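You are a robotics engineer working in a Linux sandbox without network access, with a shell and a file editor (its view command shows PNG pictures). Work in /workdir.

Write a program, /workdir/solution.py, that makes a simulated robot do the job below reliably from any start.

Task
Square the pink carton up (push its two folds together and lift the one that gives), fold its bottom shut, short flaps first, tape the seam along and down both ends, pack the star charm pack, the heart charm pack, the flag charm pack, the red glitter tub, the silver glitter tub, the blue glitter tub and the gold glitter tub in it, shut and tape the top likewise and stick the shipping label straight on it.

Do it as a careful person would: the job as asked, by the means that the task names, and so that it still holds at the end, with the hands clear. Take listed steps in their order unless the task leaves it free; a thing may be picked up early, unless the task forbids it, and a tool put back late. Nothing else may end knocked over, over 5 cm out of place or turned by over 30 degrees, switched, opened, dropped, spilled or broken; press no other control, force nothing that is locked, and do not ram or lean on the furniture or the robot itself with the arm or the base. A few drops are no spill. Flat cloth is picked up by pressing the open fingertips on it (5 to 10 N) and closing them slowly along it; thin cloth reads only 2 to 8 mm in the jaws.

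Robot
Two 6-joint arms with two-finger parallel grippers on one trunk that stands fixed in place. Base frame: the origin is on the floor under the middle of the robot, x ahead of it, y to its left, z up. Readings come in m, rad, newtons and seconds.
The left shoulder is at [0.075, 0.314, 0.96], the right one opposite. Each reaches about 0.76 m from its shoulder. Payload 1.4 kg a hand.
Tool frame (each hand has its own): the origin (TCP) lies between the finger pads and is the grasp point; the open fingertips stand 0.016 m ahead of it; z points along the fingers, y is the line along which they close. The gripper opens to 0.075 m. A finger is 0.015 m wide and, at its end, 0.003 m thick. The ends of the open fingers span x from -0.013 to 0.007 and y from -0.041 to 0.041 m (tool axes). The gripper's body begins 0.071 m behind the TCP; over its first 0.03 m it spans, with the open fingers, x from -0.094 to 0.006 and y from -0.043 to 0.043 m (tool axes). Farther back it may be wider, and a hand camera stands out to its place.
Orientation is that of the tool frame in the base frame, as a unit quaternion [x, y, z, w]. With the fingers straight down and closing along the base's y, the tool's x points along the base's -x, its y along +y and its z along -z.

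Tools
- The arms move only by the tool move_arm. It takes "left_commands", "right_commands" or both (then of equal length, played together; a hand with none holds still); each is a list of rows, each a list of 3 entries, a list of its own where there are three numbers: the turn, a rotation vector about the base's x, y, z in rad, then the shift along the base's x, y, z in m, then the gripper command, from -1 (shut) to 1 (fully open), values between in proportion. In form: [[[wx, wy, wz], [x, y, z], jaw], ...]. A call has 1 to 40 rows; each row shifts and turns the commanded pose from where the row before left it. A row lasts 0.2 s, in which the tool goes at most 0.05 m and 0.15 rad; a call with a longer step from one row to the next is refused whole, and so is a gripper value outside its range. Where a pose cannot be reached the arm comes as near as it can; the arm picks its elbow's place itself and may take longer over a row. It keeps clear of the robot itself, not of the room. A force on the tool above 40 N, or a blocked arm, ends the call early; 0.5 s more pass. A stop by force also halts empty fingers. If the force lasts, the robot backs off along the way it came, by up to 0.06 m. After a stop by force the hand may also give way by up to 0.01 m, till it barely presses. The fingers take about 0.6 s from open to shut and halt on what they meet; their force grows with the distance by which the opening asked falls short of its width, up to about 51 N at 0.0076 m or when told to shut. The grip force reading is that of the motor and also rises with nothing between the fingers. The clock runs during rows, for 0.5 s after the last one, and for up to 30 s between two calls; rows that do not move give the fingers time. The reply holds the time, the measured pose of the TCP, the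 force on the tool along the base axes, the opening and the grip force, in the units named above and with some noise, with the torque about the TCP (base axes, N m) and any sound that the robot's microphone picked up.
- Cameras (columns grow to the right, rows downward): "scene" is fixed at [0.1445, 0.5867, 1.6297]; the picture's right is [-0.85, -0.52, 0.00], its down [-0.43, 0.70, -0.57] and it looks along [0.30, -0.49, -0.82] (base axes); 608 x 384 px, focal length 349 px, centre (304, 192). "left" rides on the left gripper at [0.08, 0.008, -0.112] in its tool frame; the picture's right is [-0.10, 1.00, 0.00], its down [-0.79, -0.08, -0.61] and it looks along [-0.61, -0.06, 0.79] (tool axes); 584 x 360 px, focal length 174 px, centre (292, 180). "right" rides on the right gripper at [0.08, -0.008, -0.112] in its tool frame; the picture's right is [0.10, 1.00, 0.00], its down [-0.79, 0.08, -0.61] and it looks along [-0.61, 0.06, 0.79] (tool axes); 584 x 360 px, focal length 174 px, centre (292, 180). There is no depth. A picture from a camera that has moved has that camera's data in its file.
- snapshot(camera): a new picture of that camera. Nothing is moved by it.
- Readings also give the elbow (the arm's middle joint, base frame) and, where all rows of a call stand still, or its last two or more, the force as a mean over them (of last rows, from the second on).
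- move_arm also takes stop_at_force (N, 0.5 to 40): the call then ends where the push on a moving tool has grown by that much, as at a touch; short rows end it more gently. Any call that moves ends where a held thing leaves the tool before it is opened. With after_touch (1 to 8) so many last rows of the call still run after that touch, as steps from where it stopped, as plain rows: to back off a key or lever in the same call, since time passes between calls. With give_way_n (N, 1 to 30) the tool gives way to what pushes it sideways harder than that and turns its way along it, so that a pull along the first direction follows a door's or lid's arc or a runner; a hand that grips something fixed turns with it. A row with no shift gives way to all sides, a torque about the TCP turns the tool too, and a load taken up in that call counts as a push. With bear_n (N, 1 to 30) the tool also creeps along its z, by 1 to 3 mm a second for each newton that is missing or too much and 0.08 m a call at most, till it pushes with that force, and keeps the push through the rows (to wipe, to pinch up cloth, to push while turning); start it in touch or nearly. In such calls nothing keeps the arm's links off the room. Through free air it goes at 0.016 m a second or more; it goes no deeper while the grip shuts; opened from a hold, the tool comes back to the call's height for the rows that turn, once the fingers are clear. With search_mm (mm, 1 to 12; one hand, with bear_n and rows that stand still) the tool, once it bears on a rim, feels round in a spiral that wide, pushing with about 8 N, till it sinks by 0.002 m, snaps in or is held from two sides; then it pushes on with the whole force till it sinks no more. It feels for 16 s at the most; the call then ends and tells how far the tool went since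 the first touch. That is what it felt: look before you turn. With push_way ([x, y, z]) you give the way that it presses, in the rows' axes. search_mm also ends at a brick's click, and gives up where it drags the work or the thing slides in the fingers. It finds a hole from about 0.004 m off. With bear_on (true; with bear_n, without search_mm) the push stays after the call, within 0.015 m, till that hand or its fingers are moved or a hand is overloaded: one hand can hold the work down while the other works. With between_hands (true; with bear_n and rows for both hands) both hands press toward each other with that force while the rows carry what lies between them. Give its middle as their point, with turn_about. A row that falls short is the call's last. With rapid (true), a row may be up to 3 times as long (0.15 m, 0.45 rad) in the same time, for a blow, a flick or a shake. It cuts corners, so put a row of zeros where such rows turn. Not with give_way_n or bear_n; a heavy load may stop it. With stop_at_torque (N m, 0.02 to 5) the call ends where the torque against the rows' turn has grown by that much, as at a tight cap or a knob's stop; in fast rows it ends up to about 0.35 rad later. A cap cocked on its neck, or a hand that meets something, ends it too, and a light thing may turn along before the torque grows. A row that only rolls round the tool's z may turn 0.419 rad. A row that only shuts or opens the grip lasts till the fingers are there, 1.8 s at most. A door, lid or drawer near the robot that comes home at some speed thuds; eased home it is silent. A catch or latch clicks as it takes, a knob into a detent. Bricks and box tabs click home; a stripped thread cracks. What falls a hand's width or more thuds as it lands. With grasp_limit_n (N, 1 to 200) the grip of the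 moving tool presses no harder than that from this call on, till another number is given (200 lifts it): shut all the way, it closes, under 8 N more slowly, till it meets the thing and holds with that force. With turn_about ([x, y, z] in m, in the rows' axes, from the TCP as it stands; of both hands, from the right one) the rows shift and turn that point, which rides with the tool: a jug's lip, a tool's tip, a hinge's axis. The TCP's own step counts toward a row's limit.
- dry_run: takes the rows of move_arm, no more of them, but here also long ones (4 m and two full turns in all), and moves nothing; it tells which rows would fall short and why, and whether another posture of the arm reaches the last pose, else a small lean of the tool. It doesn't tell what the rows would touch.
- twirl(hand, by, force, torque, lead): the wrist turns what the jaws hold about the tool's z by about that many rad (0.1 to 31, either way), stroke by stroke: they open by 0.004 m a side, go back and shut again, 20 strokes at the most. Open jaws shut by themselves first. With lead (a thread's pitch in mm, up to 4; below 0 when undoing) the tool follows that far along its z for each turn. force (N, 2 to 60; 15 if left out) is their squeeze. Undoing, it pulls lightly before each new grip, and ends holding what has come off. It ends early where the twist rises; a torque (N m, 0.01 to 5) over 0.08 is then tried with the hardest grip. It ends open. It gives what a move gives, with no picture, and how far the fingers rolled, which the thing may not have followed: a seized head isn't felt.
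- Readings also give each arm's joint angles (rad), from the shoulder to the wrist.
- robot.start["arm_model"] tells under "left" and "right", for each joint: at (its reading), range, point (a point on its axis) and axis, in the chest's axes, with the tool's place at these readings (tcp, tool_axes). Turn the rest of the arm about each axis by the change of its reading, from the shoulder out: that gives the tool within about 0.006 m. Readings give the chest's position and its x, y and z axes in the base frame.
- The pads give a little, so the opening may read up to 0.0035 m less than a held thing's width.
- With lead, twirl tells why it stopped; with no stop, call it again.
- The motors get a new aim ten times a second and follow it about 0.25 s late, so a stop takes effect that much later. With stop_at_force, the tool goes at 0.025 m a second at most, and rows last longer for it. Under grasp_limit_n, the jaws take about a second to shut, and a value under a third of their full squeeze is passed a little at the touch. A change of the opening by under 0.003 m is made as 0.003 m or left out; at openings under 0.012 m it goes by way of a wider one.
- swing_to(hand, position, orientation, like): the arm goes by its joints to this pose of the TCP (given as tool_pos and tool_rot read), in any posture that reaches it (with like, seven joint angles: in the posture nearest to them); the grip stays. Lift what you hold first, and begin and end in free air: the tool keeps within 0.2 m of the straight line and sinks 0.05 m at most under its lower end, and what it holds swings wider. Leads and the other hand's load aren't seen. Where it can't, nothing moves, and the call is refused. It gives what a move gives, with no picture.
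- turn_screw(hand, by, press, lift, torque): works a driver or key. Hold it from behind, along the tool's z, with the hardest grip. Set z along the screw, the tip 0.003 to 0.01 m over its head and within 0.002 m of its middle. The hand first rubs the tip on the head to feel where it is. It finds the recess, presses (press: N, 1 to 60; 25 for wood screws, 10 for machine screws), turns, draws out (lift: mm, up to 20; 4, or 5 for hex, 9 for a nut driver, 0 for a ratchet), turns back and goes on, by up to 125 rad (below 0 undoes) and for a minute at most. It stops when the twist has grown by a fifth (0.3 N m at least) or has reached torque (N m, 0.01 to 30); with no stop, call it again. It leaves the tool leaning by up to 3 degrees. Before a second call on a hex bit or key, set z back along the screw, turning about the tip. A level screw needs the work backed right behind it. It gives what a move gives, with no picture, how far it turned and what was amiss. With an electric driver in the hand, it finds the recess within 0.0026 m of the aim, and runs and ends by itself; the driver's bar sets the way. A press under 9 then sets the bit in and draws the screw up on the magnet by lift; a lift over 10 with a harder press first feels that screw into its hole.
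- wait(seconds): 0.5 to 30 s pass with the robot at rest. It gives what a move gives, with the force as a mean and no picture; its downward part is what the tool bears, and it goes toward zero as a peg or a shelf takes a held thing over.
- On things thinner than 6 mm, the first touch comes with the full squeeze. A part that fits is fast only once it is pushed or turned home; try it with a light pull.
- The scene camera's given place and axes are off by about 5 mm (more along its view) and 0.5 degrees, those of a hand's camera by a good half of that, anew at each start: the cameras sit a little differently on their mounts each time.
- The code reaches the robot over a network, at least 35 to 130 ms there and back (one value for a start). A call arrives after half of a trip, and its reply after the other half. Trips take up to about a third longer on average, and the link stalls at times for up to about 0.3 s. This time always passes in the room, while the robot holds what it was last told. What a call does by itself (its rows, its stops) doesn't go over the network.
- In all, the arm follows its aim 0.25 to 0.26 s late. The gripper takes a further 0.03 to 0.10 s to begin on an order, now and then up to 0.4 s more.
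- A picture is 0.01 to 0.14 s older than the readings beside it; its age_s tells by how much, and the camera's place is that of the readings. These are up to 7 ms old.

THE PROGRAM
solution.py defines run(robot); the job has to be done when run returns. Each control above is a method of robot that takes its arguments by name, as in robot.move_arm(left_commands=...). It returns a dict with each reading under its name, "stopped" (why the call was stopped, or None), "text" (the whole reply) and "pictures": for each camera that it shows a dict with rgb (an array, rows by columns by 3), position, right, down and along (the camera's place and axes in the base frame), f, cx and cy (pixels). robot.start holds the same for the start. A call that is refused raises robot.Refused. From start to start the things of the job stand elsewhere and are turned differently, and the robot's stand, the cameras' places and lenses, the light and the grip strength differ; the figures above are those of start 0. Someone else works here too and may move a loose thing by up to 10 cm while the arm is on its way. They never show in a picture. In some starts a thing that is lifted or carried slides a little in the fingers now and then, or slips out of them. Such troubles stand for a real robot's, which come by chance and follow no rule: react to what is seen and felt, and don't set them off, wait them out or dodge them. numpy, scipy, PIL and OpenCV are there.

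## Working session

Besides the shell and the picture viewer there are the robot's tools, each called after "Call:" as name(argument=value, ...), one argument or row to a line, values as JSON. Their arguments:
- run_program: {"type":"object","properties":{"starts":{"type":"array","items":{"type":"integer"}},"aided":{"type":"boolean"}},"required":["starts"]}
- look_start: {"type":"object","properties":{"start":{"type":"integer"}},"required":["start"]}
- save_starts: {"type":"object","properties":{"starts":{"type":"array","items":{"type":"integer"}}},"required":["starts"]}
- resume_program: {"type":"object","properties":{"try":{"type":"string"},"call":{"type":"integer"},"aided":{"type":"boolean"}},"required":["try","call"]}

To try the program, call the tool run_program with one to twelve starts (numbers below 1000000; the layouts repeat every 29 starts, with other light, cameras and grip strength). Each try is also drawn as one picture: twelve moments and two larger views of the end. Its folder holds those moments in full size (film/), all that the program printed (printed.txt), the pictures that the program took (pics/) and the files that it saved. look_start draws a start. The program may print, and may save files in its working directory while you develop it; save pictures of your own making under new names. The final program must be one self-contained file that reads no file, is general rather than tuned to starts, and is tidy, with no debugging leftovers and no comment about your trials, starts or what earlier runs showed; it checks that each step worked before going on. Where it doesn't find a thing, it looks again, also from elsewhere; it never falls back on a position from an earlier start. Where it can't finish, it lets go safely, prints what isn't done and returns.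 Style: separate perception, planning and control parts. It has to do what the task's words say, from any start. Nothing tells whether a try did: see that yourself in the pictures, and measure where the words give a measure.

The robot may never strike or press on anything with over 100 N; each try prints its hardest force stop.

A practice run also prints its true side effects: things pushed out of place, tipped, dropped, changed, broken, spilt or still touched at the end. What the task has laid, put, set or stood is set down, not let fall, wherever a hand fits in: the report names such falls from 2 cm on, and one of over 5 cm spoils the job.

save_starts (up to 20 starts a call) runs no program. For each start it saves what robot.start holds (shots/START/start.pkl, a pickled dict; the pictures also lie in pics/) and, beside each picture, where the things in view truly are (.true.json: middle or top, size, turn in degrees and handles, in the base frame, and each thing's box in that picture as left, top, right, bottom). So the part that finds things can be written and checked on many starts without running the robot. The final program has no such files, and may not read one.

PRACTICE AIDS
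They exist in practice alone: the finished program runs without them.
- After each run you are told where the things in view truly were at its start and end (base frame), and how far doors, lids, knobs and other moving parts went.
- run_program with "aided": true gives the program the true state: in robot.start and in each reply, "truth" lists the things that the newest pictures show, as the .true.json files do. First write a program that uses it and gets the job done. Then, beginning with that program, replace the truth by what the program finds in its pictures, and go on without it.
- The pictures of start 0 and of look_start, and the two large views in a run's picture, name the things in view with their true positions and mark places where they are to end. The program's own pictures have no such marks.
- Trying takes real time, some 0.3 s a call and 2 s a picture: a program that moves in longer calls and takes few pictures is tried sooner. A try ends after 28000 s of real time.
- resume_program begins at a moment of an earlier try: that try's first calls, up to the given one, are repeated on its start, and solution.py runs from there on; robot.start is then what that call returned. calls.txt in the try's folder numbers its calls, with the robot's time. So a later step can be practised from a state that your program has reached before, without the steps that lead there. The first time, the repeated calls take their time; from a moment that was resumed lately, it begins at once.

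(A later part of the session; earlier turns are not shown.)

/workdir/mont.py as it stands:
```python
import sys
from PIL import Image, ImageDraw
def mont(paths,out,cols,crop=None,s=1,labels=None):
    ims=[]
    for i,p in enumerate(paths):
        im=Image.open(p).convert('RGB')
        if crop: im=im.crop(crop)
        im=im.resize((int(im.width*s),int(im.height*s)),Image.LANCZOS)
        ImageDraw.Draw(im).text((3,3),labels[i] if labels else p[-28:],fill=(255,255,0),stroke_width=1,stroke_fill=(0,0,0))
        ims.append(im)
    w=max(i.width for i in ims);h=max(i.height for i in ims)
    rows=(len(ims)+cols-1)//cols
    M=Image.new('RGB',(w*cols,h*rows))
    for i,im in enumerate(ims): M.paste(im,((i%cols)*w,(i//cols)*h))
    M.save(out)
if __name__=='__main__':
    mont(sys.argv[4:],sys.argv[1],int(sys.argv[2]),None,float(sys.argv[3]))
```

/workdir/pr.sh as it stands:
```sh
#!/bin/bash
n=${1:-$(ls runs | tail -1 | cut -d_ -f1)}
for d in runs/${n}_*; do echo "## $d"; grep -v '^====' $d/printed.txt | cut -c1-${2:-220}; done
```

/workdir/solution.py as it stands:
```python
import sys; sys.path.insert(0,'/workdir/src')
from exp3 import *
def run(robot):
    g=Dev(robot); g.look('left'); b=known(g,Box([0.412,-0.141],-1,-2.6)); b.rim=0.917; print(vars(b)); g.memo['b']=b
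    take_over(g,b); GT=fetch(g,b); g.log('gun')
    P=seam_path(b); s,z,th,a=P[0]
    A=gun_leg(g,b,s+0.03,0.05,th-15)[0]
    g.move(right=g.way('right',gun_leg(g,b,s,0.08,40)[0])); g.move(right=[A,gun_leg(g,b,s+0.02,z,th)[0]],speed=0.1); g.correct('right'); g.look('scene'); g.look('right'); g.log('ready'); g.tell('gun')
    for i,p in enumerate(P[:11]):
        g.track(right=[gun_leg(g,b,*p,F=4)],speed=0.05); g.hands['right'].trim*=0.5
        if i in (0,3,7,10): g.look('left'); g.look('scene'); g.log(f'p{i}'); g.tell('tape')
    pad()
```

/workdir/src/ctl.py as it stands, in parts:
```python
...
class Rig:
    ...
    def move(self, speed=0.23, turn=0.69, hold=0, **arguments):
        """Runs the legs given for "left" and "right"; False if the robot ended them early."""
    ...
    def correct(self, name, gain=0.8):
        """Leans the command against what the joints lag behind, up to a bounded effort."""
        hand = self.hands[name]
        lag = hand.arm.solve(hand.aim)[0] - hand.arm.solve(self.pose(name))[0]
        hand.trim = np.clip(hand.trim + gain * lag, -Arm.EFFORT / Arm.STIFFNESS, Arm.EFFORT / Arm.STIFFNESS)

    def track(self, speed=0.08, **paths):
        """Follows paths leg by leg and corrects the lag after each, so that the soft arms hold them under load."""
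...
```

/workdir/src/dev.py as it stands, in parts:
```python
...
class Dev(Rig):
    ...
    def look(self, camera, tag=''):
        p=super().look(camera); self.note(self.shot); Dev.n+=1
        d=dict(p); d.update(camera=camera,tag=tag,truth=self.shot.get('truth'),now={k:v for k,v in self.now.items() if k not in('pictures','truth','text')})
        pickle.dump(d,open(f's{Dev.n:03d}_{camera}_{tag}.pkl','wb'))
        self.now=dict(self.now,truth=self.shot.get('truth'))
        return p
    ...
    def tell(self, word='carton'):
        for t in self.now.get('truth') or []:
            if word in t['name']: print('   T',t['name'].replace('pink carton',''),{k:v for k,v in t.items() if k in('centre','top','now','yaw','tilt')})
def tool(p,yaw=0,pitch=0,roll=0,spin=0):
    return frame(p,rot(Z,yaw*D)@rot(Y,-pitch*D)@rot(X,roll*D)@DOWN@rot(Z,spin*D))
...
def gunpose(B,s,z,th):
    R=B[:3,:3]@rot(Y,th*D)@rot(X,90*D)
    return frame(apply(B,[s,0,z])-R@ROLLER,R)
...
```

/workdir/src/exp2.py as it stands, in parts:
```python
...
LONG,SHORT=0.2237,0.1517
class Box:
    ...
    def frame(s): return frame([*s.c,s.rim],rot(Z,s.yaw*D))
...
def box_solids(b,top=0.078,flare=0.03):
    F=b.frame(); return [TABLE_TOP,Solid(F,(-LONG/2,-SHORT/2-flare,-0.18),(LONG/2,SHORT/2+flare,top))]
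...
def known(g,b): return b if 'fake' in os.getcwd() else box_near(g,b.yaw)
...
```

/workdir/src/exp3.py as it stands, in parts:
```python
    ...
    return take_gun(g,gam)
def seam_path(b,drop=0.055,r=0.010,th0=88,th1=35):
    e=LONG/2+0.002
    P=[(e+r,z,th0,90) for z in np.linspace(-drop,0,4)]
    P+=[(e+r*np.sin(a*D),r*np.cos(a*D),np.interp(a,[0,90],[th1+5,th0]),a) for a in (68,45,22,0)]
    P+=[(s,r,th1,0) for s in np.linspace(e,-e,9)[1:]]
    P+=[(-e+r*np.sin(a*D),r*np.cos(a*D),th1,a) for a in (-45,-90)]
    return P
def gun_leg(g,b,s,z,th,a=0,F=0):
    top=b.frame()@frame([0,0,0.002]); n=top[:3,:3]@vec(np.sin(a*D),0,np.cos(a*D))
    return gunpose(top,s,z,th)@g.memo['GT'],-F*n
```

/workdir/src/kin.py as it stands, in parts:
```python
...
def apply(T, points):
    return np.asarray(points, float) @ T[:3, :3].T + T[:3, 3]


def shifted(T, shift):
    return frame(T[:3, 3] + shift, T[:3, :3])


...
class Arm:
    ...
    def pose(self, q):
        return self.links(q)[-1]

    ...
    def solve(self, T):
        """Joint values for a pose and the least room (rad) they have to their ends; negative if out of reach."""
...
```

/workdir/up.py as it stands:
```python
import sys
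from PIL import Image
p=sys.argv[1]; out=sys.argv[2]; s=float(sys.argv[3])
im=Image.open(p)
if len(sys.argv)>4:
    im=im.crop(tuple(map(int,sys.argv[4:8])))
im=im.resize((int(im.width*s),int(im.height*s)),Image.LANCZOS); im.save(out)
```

View /workdir/v/b.png

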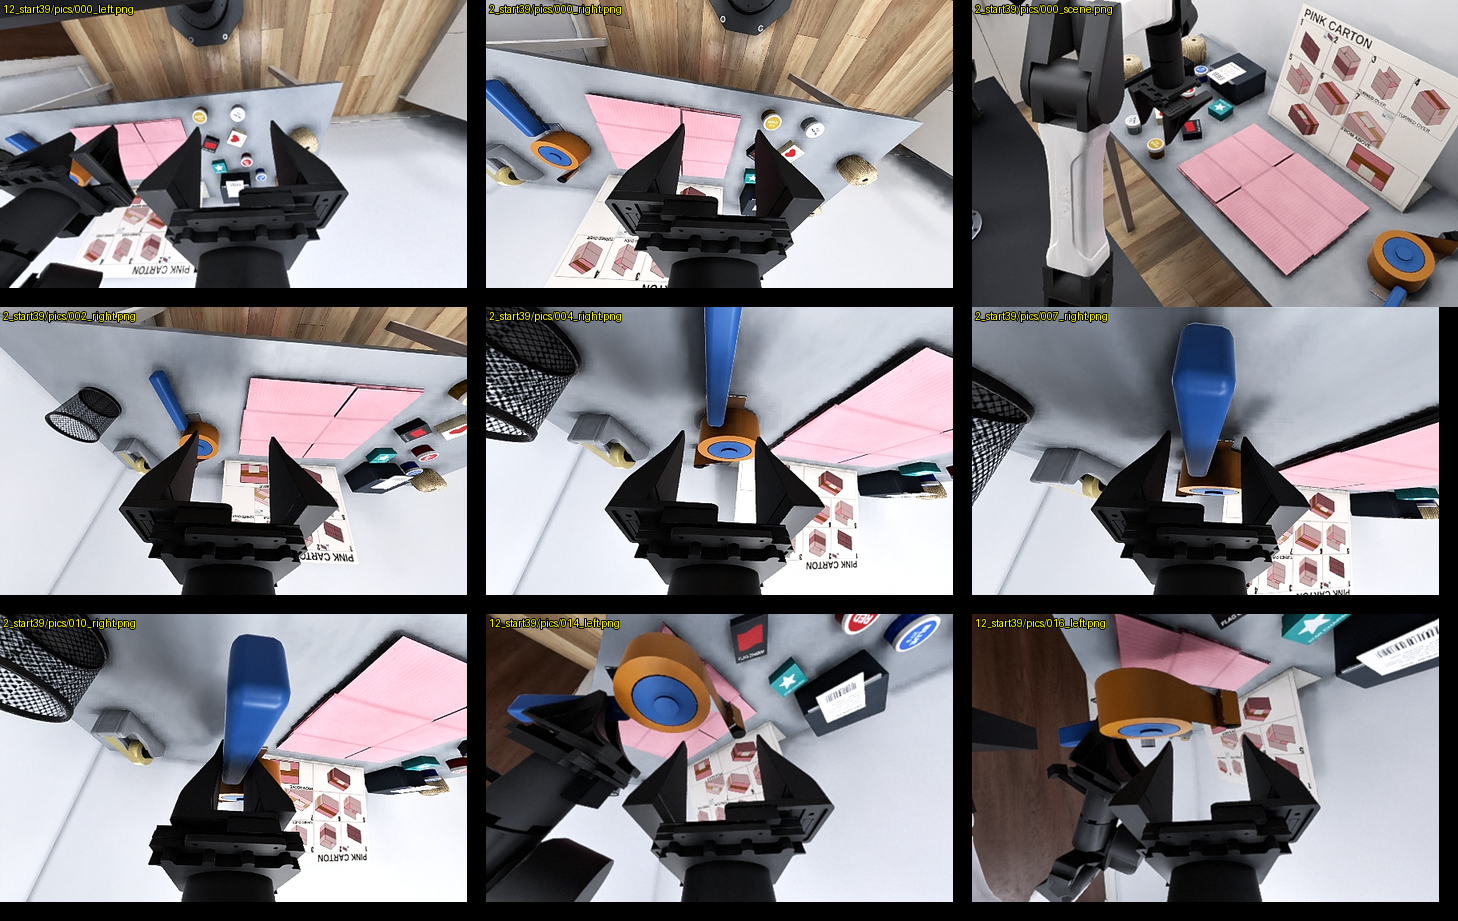

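View /workdir/v/a.png

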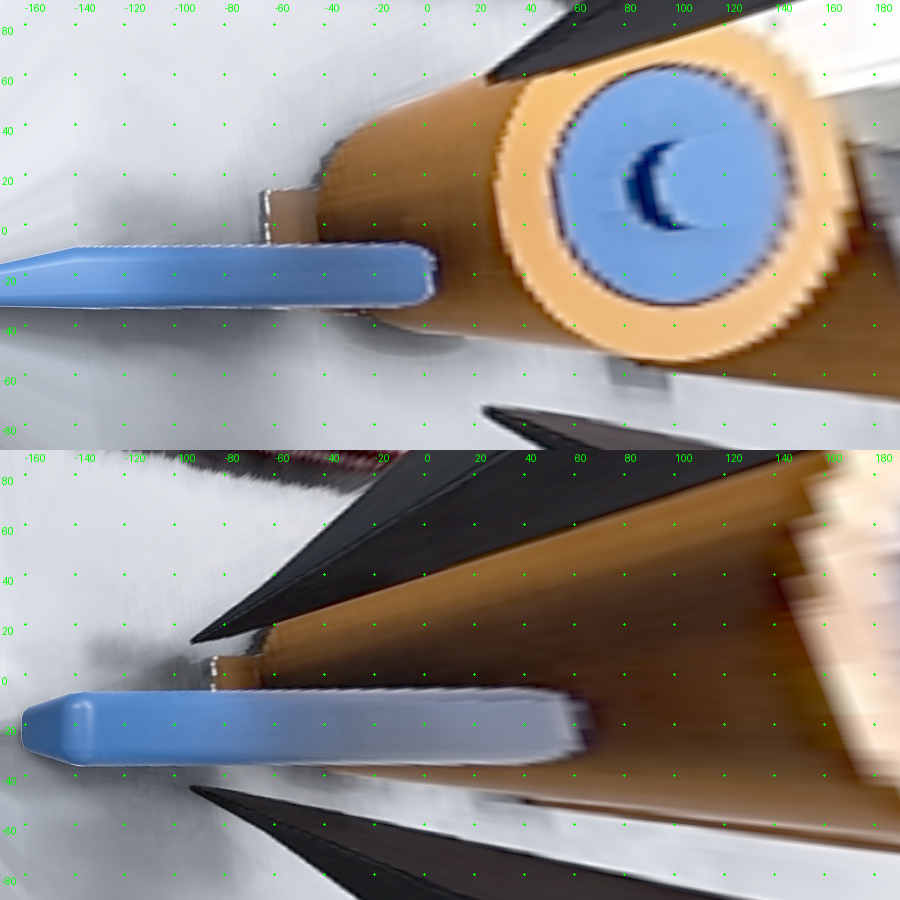

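```bash
cd /workdir; python3 up.py runs/012_start39/pics/014_left.png v/c.png 4 130 10 340 190; python3 up.py runs/012_start39/pics/016_left.png v/d.png 4 130 10 360 190;  python3 mont.py v/a.png 2 0.8 v/c.png v/d.png; cat > t1.py <<'EOF'
import sys; sys.path.insert(0,'src')
from exp3 import *
def room(h,T): return round(float(ARMS[h].solve(T)[1]),2)
for rim in (0.919,0.845):
 for gam in (0,15,30):
  GT=tool([-0.058,-.017,-.008],pitch=gam)
  for c,yaw in (((0.414,-0.141),0),((0.39,-0.141),0),((0.37,-0.141),0),((0.39,-0.18),0),((0.39,-0.141),10),((0.39,-0.1),20)):
    top=Box(c,yaw,0,rim).frame(); e=LONG/2+0.012
    f=lambda s,z,th: room('right',gunpose(top,s,z,th)@GT)
    print(rim,gam,c,yaw,'far',[f(e,-0.055,88),f(e,0,88),f(e,-0.05,80),f(e,0,70)],'top',[f(e,0.01,40),f(0,0.01,38),f(-e,0.01,38)],'near',[f(-e,-0.055,38),f(-e,-0.055,20)])
EOF
python3 t1.py
```

```text
0.919 0 (0.414, -0.141) 0 far [-1.05, -1.05, -0.91, -0.73] top [-0.21, -0.18, -0.18] near [-0.18, -3.38]
0.919 0 (0.39, -0.141) 0 far [-1.05, -1.05, -0.91, -0.73] top [-0.21, -0.18, -0.18] near [-0.22, -1.43]
0.919 0 (0.37, -0.141) 0 far [-1.05, -1.05, -0.91, -0.73] top [-0.21, -0.18, -0.18] near [-0.22, -1.45]
0.919 0 (0.39, -0.18) 0 far [-0.31, -0.39, -0.14, -1.38] top [-0.97, -0.7, -0.63] near [-0.23, 0.09]
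0.919 0 (0.39, -0.141) 10 far [-0.52, -0.59, -0.34, -0.19] top [-1.05, -0.74, -0.63] near [-0.28, 0.0]
0.919 0 (0.39, -0.1) 20 far [-0.77, -0.84, -0.58, -0.42] top [-1.17, -0.8, -0.64] near [-0.34, -0.09]
0.919 15 (0.414, -0.141) 0 far [-0.12, -0.29, 0.23, 0.22] top [0.22, 0.21, 0.19] near [0.11, -0.33]
0.919 15 (0.39, -0.141) 0 far [0.11, -0.12, 0.23, 0.22] top [0.22, 0.21, 0.17] near [0.11, -0.27]
0.919 15 (0.37, -0.141) 0 far [0.21, -0.05, 0.23, 0.22] top [0.21, 0.2, 0.16] near [0.13, -0.07]
0.919 15 (0.39, -0.18) 0 far [-0.11, -0.28, -0.03, 0.07] top [0.14, 0.13, -0.58] near [-0.19, 0.08]
0.919 15 (0.39, -0.141) 10 far [-0.35, -0.52, -0.11, -0.23] top [0.13, 0.04, -0.55] near [-0.19, 0.04]
0.919 15 (0.39, -0.1) 20 far [-0.64, -0.8, -0.39, -0.24] top [0.14, -0.19, -0.53] near [-0.21, -0.02]
0.919 30 (0.414, -0.141) 0 far [-0.22, -0.43, 0.2, 0.38] top [0.48, 0.48, 0.3] near [0.14, -0.8]
0.919 30 (0.39, -0.141) 0 far [-0.06, -0.26, 0.3, 0.44] top [0.48, 0.48, 0.18] near [-0.03, -0.09]
0.919 30 (0.37, -0.141) 0 far [0.08, -0.13, 0.35, 0.47] top [0.48, 0.48, 0.08] near [-0.17, -0.09]
0.919 30 (0.39, -0.18) 0 far [-0.14, -0.35, 0.09, 0.23] top [0.4, 0.33, -0.64] near [-0.33, -0.05]
0.919 30 (0.39, -0.141) 10 far [-0.35, -0.55, -0.17, 0.05] top [0.36, 0.3, -0.53] near [-0.21, -0.04]
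0.919 30 (0.39, -0.1) 20 far [-0.6, -0.81, -0.3, -0.11] top [0.33, 0.28, -0.44] near [-0.13, -0.02]
0.845 0 (0.414, -0.141) 0 far [-1.05, -1.05, -0.91, -0.73] top [-0.21, -0.18, -0.18] near [-1.3, -1.82]
0.845 0 (0.39, -0.141) 0 far [-1.05, -1.05, -0.91, -0.73] top [-0.21, -0.18, -0.25] near [-1.8, -2.6]
0.845 0 (0.37, -0.141) 0 far [-1.05, -1.05, -0.91, -0.73] top [-0.21, -0.18, -0.25] near [-2.61, -2.39]
0.845 0 (0.39, -0.18) 0 far [-0.28, -0.3, -0.11, -1.14] top [-0.76, -0.42, -0.17] near [0.2, 0.29]
0.845 0 (0.39, -0.141) 10 far [-0.49, -0.5, -0.3, -1.41] top [-0.85, -0.48, -0.23] near [0.09, 0.37]
0.845 0 (0.39, -0.1) 20 far [-0.74, -0.75, -0.54, -0.33] top [-0.97, -0.55, -0.29] near [-0.02, 0.22]
0.845 15 (0.414, -0.141) 0 far [0.23, 0.0, 0.23, 0.22] top [0.22, 0.21, 0.07] near [-0.17, -2.02]
0.845 15 (0.39, -0.141) 0 far [0.23, 0.19, 0.23, 0.22] top [0.22, 0.21, 0.08] near [-0.18, -1.49]
0.845 15 (0.37, -0.141) 0 far [0.23, 0.23, 0.23, 0.22] top [0.21, 0.2, 0.1] near [-0.16, -0.04]
0.845 15 (0.39, -0.18) 0 far [-0.02, -0.26, 0.23, 0.21] top [0.14, 0.13, -0.13] near [0.18, 0.14]
0.845 15 (0.39, -0.141) 10 far [-0.2, -0.3, -0.06, 0.09] top [0.13, 0.15, -0.13] near [0.28, 0.25]
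0.845 15 (0.39, -0.1) 20 far [-0.49, -0.59, -0.23, -0.28] top [0.14, 0.1, -0.16] near [0.19, 0.38]
0.845 30 (0.414, -0.141) 0 far [0.15, -0.16, 0.48, 0.48] top [0.48, 0.29, 0.12] near [-0.11, -1.67]
0.845 30 (0.39, -0.141) 0 far [0.3, 0.06, 0.48, 0.48] top [0.48, 0.23, -0.07] near [-0.44, -0.08]
0.845 30 (0.37, -0.141) 0 far [0.38, 0.17, 0.48, 0.48] top [0.48, 0.19, -0.21] near [-0.66, -0.09]
0.845 30 (0.39, -0.18) 0 far [0.1, -0.2, 0.38, 0.46] top [0.4, 0.33, -0.28] near [0.08, 0.06]
0.845 30 (0.39, -0.141) 10 far [-0.14, -0.29, 0.2, 0.37] top [0.36, 0.3, -0.16] near [0.18, 0.13]
0.845 30 (0.39, -0.1) 20 far [-0.4, -0.54, -0.14, 0.17] top [0.33, 0.28, -0.08] near [0.31, 0.24]
```

View /workdir/v/a.png

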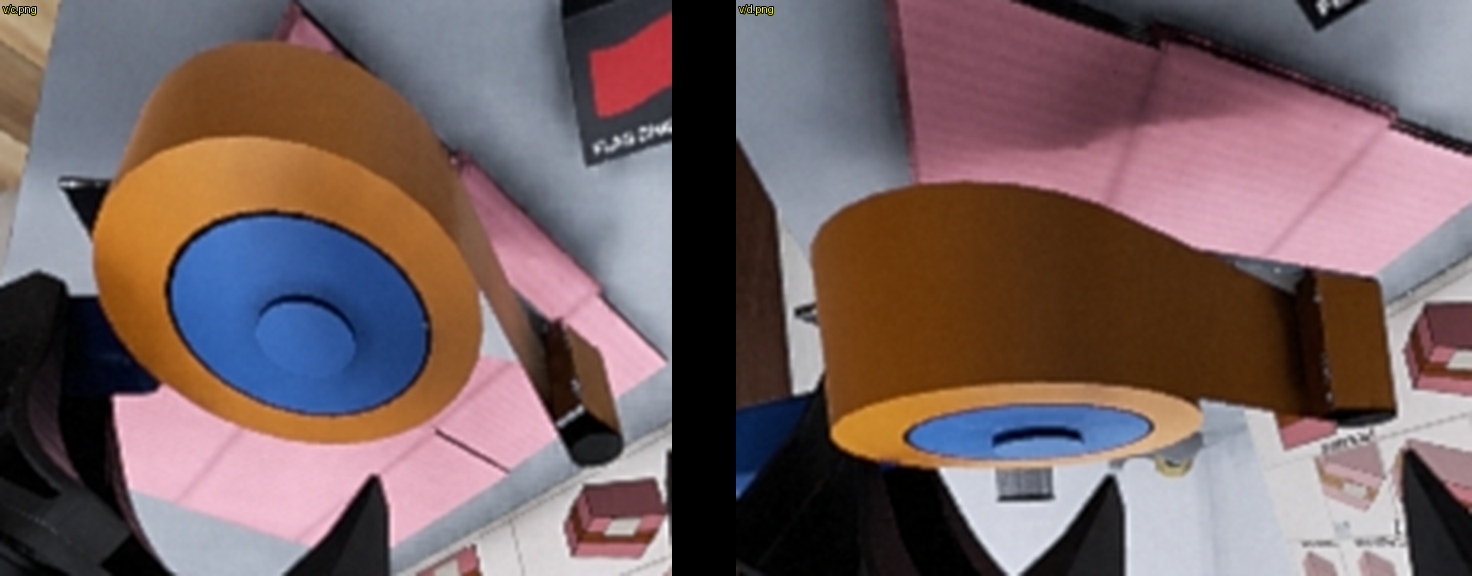

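```bash
cd /workdir; python3 - <<'EOF'
s=open('/workdir/src/exp3.py').read()
s=s.replace("def seam_path(b,drop=0.055,r=0.010,th0=88,th1=35):","def seam_path(b,drop=0.05,r=0.010,th0=76,th1=36):").replace("P=[(e+r,z,th0,90) for z in np.linspace(-drop,0,4)]","P=[(e+r,z,th0-z/drop*8,90) for z in np.linspace(-drop,0,4)]")
open('/workdir/src/exp3.py','w').write(s)
EOF
sed -i 's/A=gun_leg(g,b,s+0.03,0.05,th-15)/A=gun_leg(g,b,s+0.03,0.02,th-20)/; s/gun_leg(g,b,s+0.02,z,th)\[0\]/gun_leg(g,b,s+0.012,z,th-2)[0]/' solution.py; timeout 100 python3 fk.py 030_start6 203.9
```

```text
resumed True time 239 0 warnings
```

Call:
resume_program(
  try="030_start6",
  call=186,
  aided=true,
)

```text
start 6: the program ran to its end; ended at 241 s after 35 calls; force stops 0; side effects: parcel back bottom is still touched; parcel front bottom is still touched; parcel gun is still touched; picture: runs/031_start6/film.png
truly, at the start (base frame, m): pink carton middle [0.425, -0.185, 0.742], turned -90.0 degrees; star charm pack middle [0.478, 0.131, 0.753], turned -69.0 degrees; pink carton inside top [0.38, -0.185, 0.818], turned -90.0 degrees; heart charm pack middle [0.355, 0.06, 0.753], turned -59.0 degrees; flag charm pack middle [0.457, -0.022, 0.753], turned -179.0 degrees; red glitter tub middle [0.265, -0.044, 0.758], turned -135.0 degrees; silver glitter tub middle [0.473, 0.048, 0.758], turned -3.0 degrees; blue glitter tub middle [0.278, 0.086, 0.758], turned 88.0 degrees; gold glitter tub middle [0.552, 0.169, 0.758], turned 70.0 degrees; shipping label middle [0.573, 0.07, 0.815], turned -90.0 degrees; pink carton left bottom flap middle [0.34, -0.15, 0.748], turned to 0.0 degrees (shut 90.0, open 0.0); pink carton front bottom flap middle [0.336, -0.185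, 0.742], turned to 0.0 degrees (shut 90.0, open 0.0); pink carton left wall middle [0.425, -0.15, 0.748], turned to 2.0 degrees (shut 90.0, open 0.0); pink carton back bottom flap middle [0.336, -0.335, 0.751], turned to 0.0 degrees (shut 90.0, open 0.0); pink carton left top flap middle [0.51, -0.15, 0.748], turned to 0.0 degrees (shut 90.0, open 0.0); pink carton back wall middle [0.425, -0.335, 0.751], turned to 178.0 degrees (shut 90.0, open 0.0)
truly, at the end (base frame, m): pink carton middle [0.392, -0.084, 0.866], turned 165.0 degrees; star charm pack middle [0.478, 0.131, 0.753], turned -69.0 degrees; pink carton inside top [0.371, -0.157, 0.912], turned 165.0 degrees; heart charm pack middle [0.355, 0.06, 0.753], turned -59.0 degrees; flag charm pack middle [0.465, 0.011, 0.753], turned 174.0 degrees; red glitter tub middle [0.265, -0.044, 0.758], turned -135.0 degrees; silver glitter tub middle [0.474, 0.056, 0.758], turned -2.0 degrees; blue glitter tub middle [0.278, 0.086, 0.758], turned 88.0 degrees; gold glitter tub middle [0.552, 0.169, 0.758], turned 70.0 degrees; shipping label middle [0.573, 0.07, 0.815], turned -90.0 degrees; pink carton right bottom flap middle [0.301, -0.138, 0.912], turned to 90.0 degrees (shut 90.0, open 0.0); pink carton front bottom flap middle [0.381, -0.12, 0.917], turned to 90.3 degrees (shut 90.0, open 0.0); pink carton back bottom flap middle [0.363, -0.195, 0.918], turned to 90.3 degrees (shut 90.0, open 0.0); blue tape gun middle [0.418, -0.14, 1.053], turned 17.0 degrees; pink carton right wall middle [0.265, -0.129, 0.865], turned to 90.5 degrees (shut 90.0, open 0.0); pink carton back wall middle [0.353, -0.233, 0.869], turned to 89.5 degrees (shut 90.0, open 0.0)
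truly, parts that move: pink carton left bottom flap turns from 90 (shut) to 0 (open) degrees: 0 at the start, 0 to 122.1 on the way, 90 at the end; pink carton front bottom flap turns from 90 (shut) to 0 (open) degrees: 0 at the start, 0 to 90.3 on the way, 90.3 at the end; pink carton left wall turns from 90 (shut) to 0 (open) degrees: 2 at the start, 2 to 2 on the way, 2 at the end; pink carton back bottom flap turns from 90 (shut) to 0 (open) degrees: 0 at the start, -35.7 to 90.3 on the way, 90.3 at the end; pink carton left top flap turns from 90 (shut) to 0 (open) degrees: 0 at the start, 0 to 0 on the way, 0 at the end; pink carton back wall turns from 90 (shut) to 0 (open) degrees: 178 at the start, 87.6 to 178 on the way, 89.5 at the end; pink carton right bottom flap turns from 90 (shut) to 0 (open) degrees: 88.6 at the start, 80.6 to 90 on the way, 90 at the end; pink carton right wall turns from 90 (shut) to 0 (open) degrees: 87.4 at the start, 87.4 to 92.4 on the way, 90.5 at the end
                                                                                                                                                                                                                                                                                                                                                                                                                                                                                                                                                                                                                                                                                                                                                                                                                                                                                                                                                                                                                                                                                                                                                                                                                                                                                                                                                                                                                                           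                                                                                                                                                                                                                                                                                                                                                                                                                                                                                                                                                                                                                                                                                                                                                                                                                                                                                                                                                                                                                                                                                                                                                       .
```

```bash
cd /workdir; ./pr.sh 031 300 | grep -v '^ *\.*$'; python3 mont.py v/a.png 3 0.85 $(ls runs/031_start6/pics/*.png | tail -12)
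```

```text
## runs/031_start6
resumed True
{'c': array([ 0.4112, -0.1407]), 'yaw': -1.0, 'shear': -2.5999999999999943, 'rim': 0.917}
[209.1] both   l(344,-132,932) e(5,4,-4) F(2,1,6) T(0.6,2.1,3.2,1.0,-0.4,0.2) r(407,-168,935) e(-1,0,-1) F(0,0,7) T(-0.2,3.4,0.9,-0.0,0.7,-0.2) | C[0.401, -0.064, 0.866] y-180 t90 bbf=90 bw=88 fbf=86 lbf=90 rbf=90 rw=92
[210.9] alone  l(343,-133,932) e(4,4,-4) F(2,2,6) T(0.7,1.7,1.6,1.3,-0.7,0.3) r(410,-210,1004) e(2,-2,-2) F(1,0,-2) T(1.3,-1.5,-0.0,0.1,-0.1,-0.1) | C[0.401, -0.064, 0.866] y-180 t90 bbf=90 bw=88 fbf=86 lbf=90 rbf=90 rw=92
[220.2] gun    l(343,-133,932) e(4,4,-4) F(3,0,5) T(0.6,1.3,2.9,1.2,-0.7,0.3) r(392,-606,898) e(2,-3,-3) F(0,-1,-6) T(-0.3,-1.9,-4.2,0.2,-0.4,-0.0) | C[0.401, -0.064, 0.866] y-180 t90 bbf=90 bw=88 fbf=86 lbf=90 rbf=90 rw=92
     {'the left forearm leant on something, up to 18 N': ''}
     {'the left forearm leant on something, up to 17 N': ''}
[227.1] ready  l(339,-142,936) e(0,-5,0) F(0,1,6) T(0.0,2.0,3.6,1.6,-0.1,0.1) r(556,-135,1076) e(2,0,0) F(-7,2,-5) T(-0.0,-1.1,2.7,0.1,-0.9,-0.1) | C[0.407, -0.076, 0.864] y174 t89 bbf=83 bw=88 fbf=80 rbf=89 rw=92
   T blue tape gun {'centre': [0.583, -0.126, 1.021], 'yaw': 69.0, 'tilt': 113}
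[228.3] p0     l(337,-142,936) e(-2,-5,0) F(-1,0,6) T(-0.1,2.0,4.0,1.5,0.0,0.1) r(549,-135,1066) e(0,0,-9) F(11,-2,-4) T(0.6,-6.6,4.5,0.4,-1.0,0.3) | C[0.406, -0.078, 0.865] y174 t89 bbf=84 bw=88 fbf=82 rbf=89 rw=92
   T blue tape gun {'centre': [0.57, -0.125, 1.008], 'yaw': 85.0, 'tilt': 114}
[231.5] p3     l(337,-141,936) e(-3,-5,0) F(-1,-1,6) T(-0.1,2.2,3.4,1.5,0.0,0.1) r(519,-134,1121) e(-1,1,-4) F(9,-4,-2) T(0.2,-5.1,1.7,-0.3,-1.0,-0.1) | C[0.405, -0.078, 0.864] y173 t89 bbf=84 bw=88 fbf=82 rbf=89 rw=92
   T blue tape gun {'centre': [0.546, -0.124, 1.065], 'yaw': 70.0, 'tilt': 114}
[237.2] p7     l(337,-141,935) e(-2,-5,-1) F(0,0,7) T(0.3,1.5,4.0,1.5,0.0,0.1) r(397,-132,1084) e(2,0,-6) F(5,-2,-4) T(-0.7,-3.7,-0.7,-0.7,-0.3,-0.3) | C[0.405, -0.078, 0.864] y173 t89 bbf=84 bw=88 fbf=82 rbf=89 rw=92
   T blue tape gun {'centre': [0.448, -0.122, 1.052], 'yaw': 32.0, 'tilt': 107}
STOP None [('right hand o', 'row 1 (row 1: the arm would meet the other arm; short by 0.012 m and 0.017 rad)')]
[241.0] p10    l(317,-134,929) e(-22,2,-7) F(-17,-1,9) T(0.0,0.0,0.0,0.0,0.0,0.0) r(359,-138,1075) e(0,0,0) F(25,-3,6) T(0.0,0.0,0.0,0.0,0.0,0.0) | C[0.392, -0.084, 0.866] y165 t89 bbf=90 bw=90 fbf=90 lbf=90 rbf=90 rw=90
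   T blue tape gun {'centre': [0.418, -0.14, 1.053], 'yaw': 17.0, 'tilt': 100}
```

View /workdir/v/a.png

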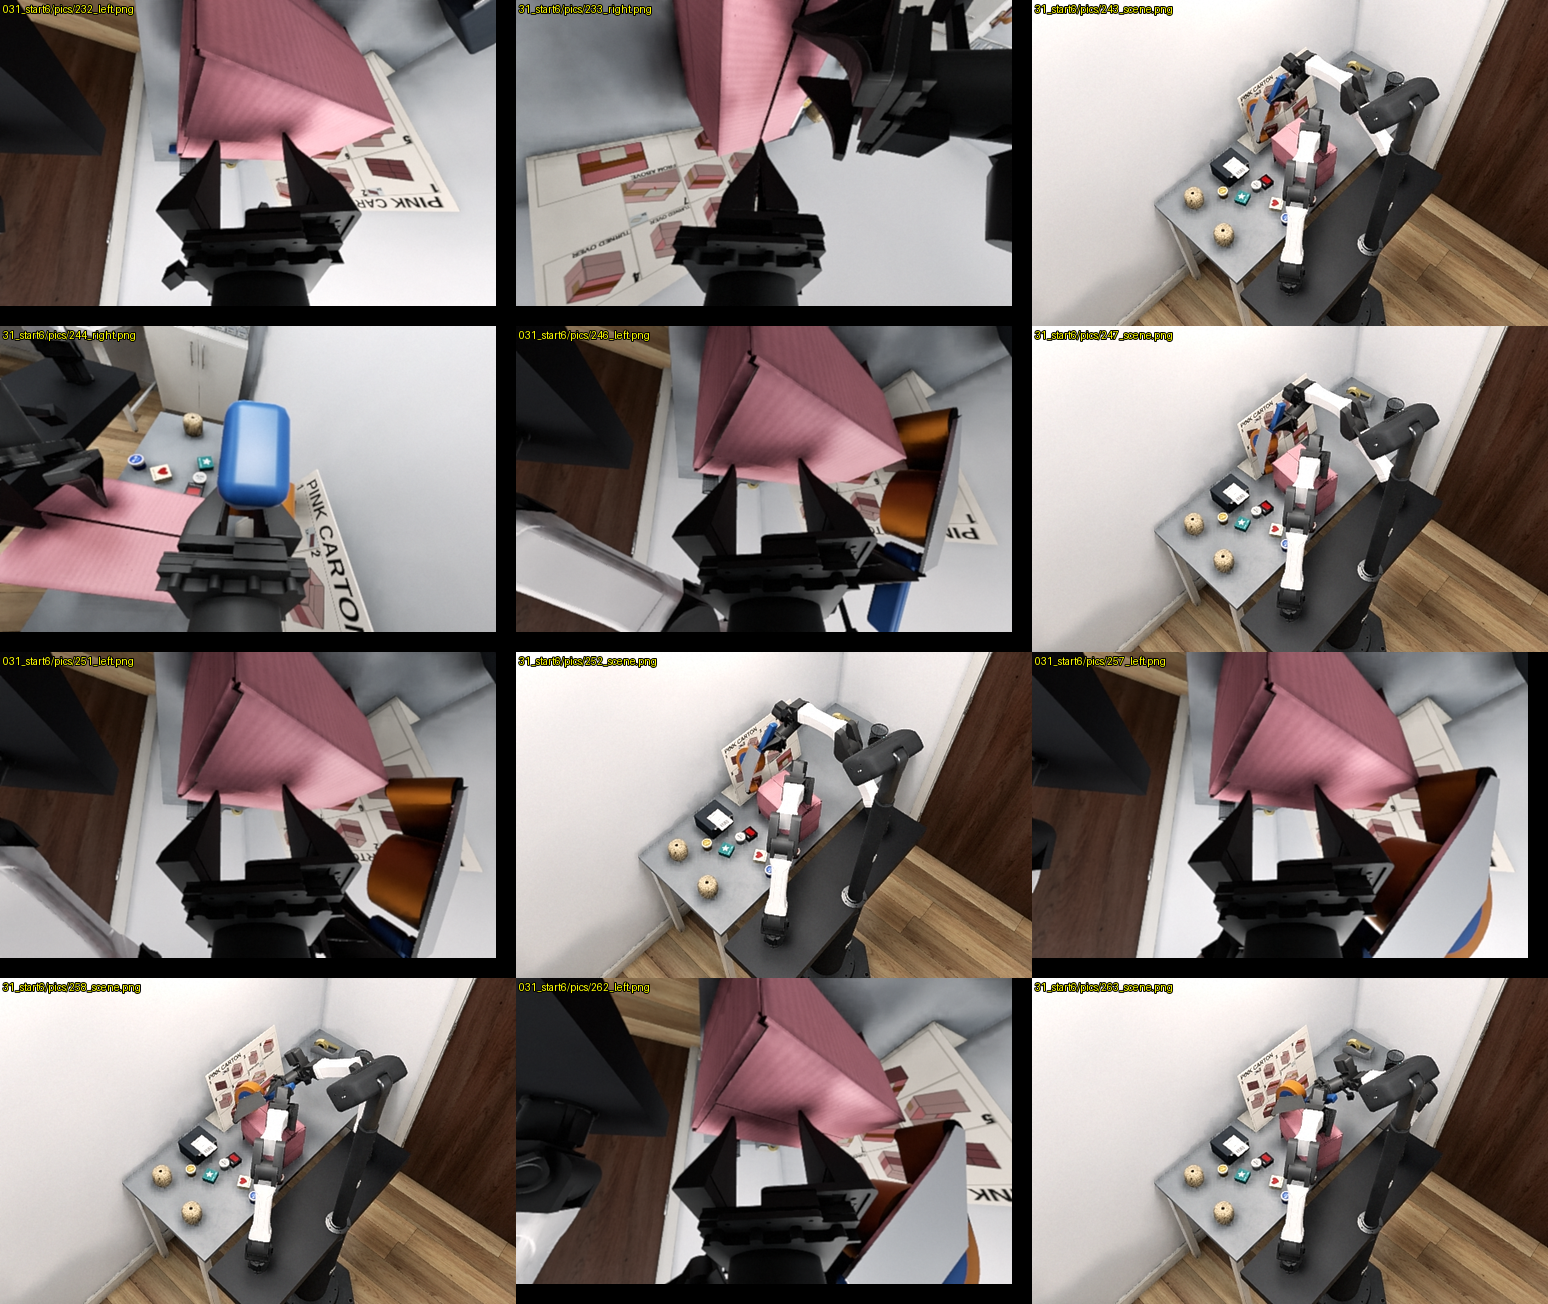

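```bash
cd /workdir; grep -n " 220\.\| 219\." runs/031_start6/calls.txt; cat >> src/exp3.py <<'EOF'
GUN=np.array([(0.038,0.0115,0,0.06),(0.135,-0.045,0,0.036),(0.09,-0.02,0,0.042),(-0.06,-0.017,0,0.02),(-0.1,-0.017,0,0.02),(-0.14,-0.017,0,0.02)])
def gun_load(g): return np.column_stack([apply(inv(g.memo['GT']),GUN[:,:3]),GUN[:,3]])
def gun_state(g,b):
    t=[x for x in g.now.get('truth') or [] if 'gun' in x['name']]
    if t:
        G=g.pose('right')@inv(g.memo['GT']); print('      gun est',G[:3,3].round(3),'true',t[0]['centre'],t[0]['yaw'],t[0]['tilt'],'roller',(apply(inv(b.frame()),apply(G,ROLLER))*1e3).round(0))
EOF
cat > solution.py <<'EOF'
import sys; sys.path.insert(0,'/workdir/src')
from exp3 import *
def run(robot):
    g=Dev(robot); g.look('left'); b=known(g,Box([0.403,-0.140],0,2)); b.rim=0.917; print(vars(b)); g.memo['b']=b; g.solids=box_solids(b,0.005,0)
    P=seam_path(b); s,z,th,a=P[0]
    A=gun_leg(g,b,s+0.03,0.02,th-20)[0]
    g.move(right=g.way('right',shifted(A,[0,-0.15,0]),gun_load(g))); g.look('right'); g.look('scene'); g.log('side'); gun_state(g,b)
    g.move(right=[A,gun_leg(g,b,s+0.012,z,th-2)[0]],speed=0.1); g.correct('right'); g.look('scene'); g.look('right'); g.log('ready'); gun_state(g,b)
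    for i,p in enumerate(P[:10]):
        g.track(right=[gun_leg(g,b,*p,F=4)],speed=0.05); g.hands['right'].trim*=0.5
        if i in (0,3,7,9): g.look('left'); g.look('scene'); g.log(f'p{i}'); gun_state(g,b); g.tell('tape ')
    pad()
EOF
time timeout 100 python3 fk.py 031_start6 220.2
```

```text
198:198 220.2 s move_arm
resumed True time 240 2 warnings
   UNREACHABLE right [ 0.432 -0.448  0.954] [-0.57  0.81  0.89  1.57  0.99 -0.42] -0.04 [224.2] side   l(324,-
   UNREACHABLE right [ 0.496 -0.255  1.139] [-0.28  1.1   0.24  2.4   0.31  0.45] -0.28 [227.2] ready  l(324,-
real	0m1.255s
user	0m0.964s
sys	0m0.199s
```

```bash
cd /workdir; ls; wc -l src/*.py; cat solution.py
```

```text
calib.pkl
calib.py
calib2.py
calib3.py
corr.pkl
fake.py
fk.py
lay.py
mont.py
pics
pr.sh
rect.py
runs
shots
solution.py
src
start0
t1.py
up.py
v
vk.py
  184 src/ctl.py
   98 src/dev.py
  106 src/exp.py
  147 src/exp2.py
   28 src/exp3.py
  132 src/kin.py
   63 src/route.py
  144 src/vis.py
  902 total
import sys; sys.path.insert(0,'/workdir/src')
from exp3 import *
def run(robot):
    g=Dev(robot); g.look('left'); b=known(g,Box([0.403,-0.140],0,2)); b.rim=0.917; print(vars(b)); g.memo['b']=b; g.solids=box_solids(b,0.005,0)
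    P=seam_path(b); s,z,th,a=P[0]
    A=gun_leg(g,b,s+0.03,0.02,th-20)[0]
    g.move(right=g.way('right',shifted(A,[0,-0.15,0]),gun_load(g))); g.look('right'); g.look('scene'); g.log('side'); gun_state(g,b)
    g.move(right=[A,gun_leg(g,b,s+0.012,z,th-2)[0]],speed=0.1); g.correct('right'); g.look('scene'); g.look('right'); g.log('ready'); gun_state(g,b)
    for i,p in enumerate(P[:10]):
        g.track(right=[gun_leg(g,b,*p,F=4)],speed=0.05); g.hands['right'].trim*=0.5
        if i in (0,3,7,9): g.look('left'); g.look('scene'); g.log(f'p{i}'); gun_state(g,b); g.tell('tape ')
    pad()
```

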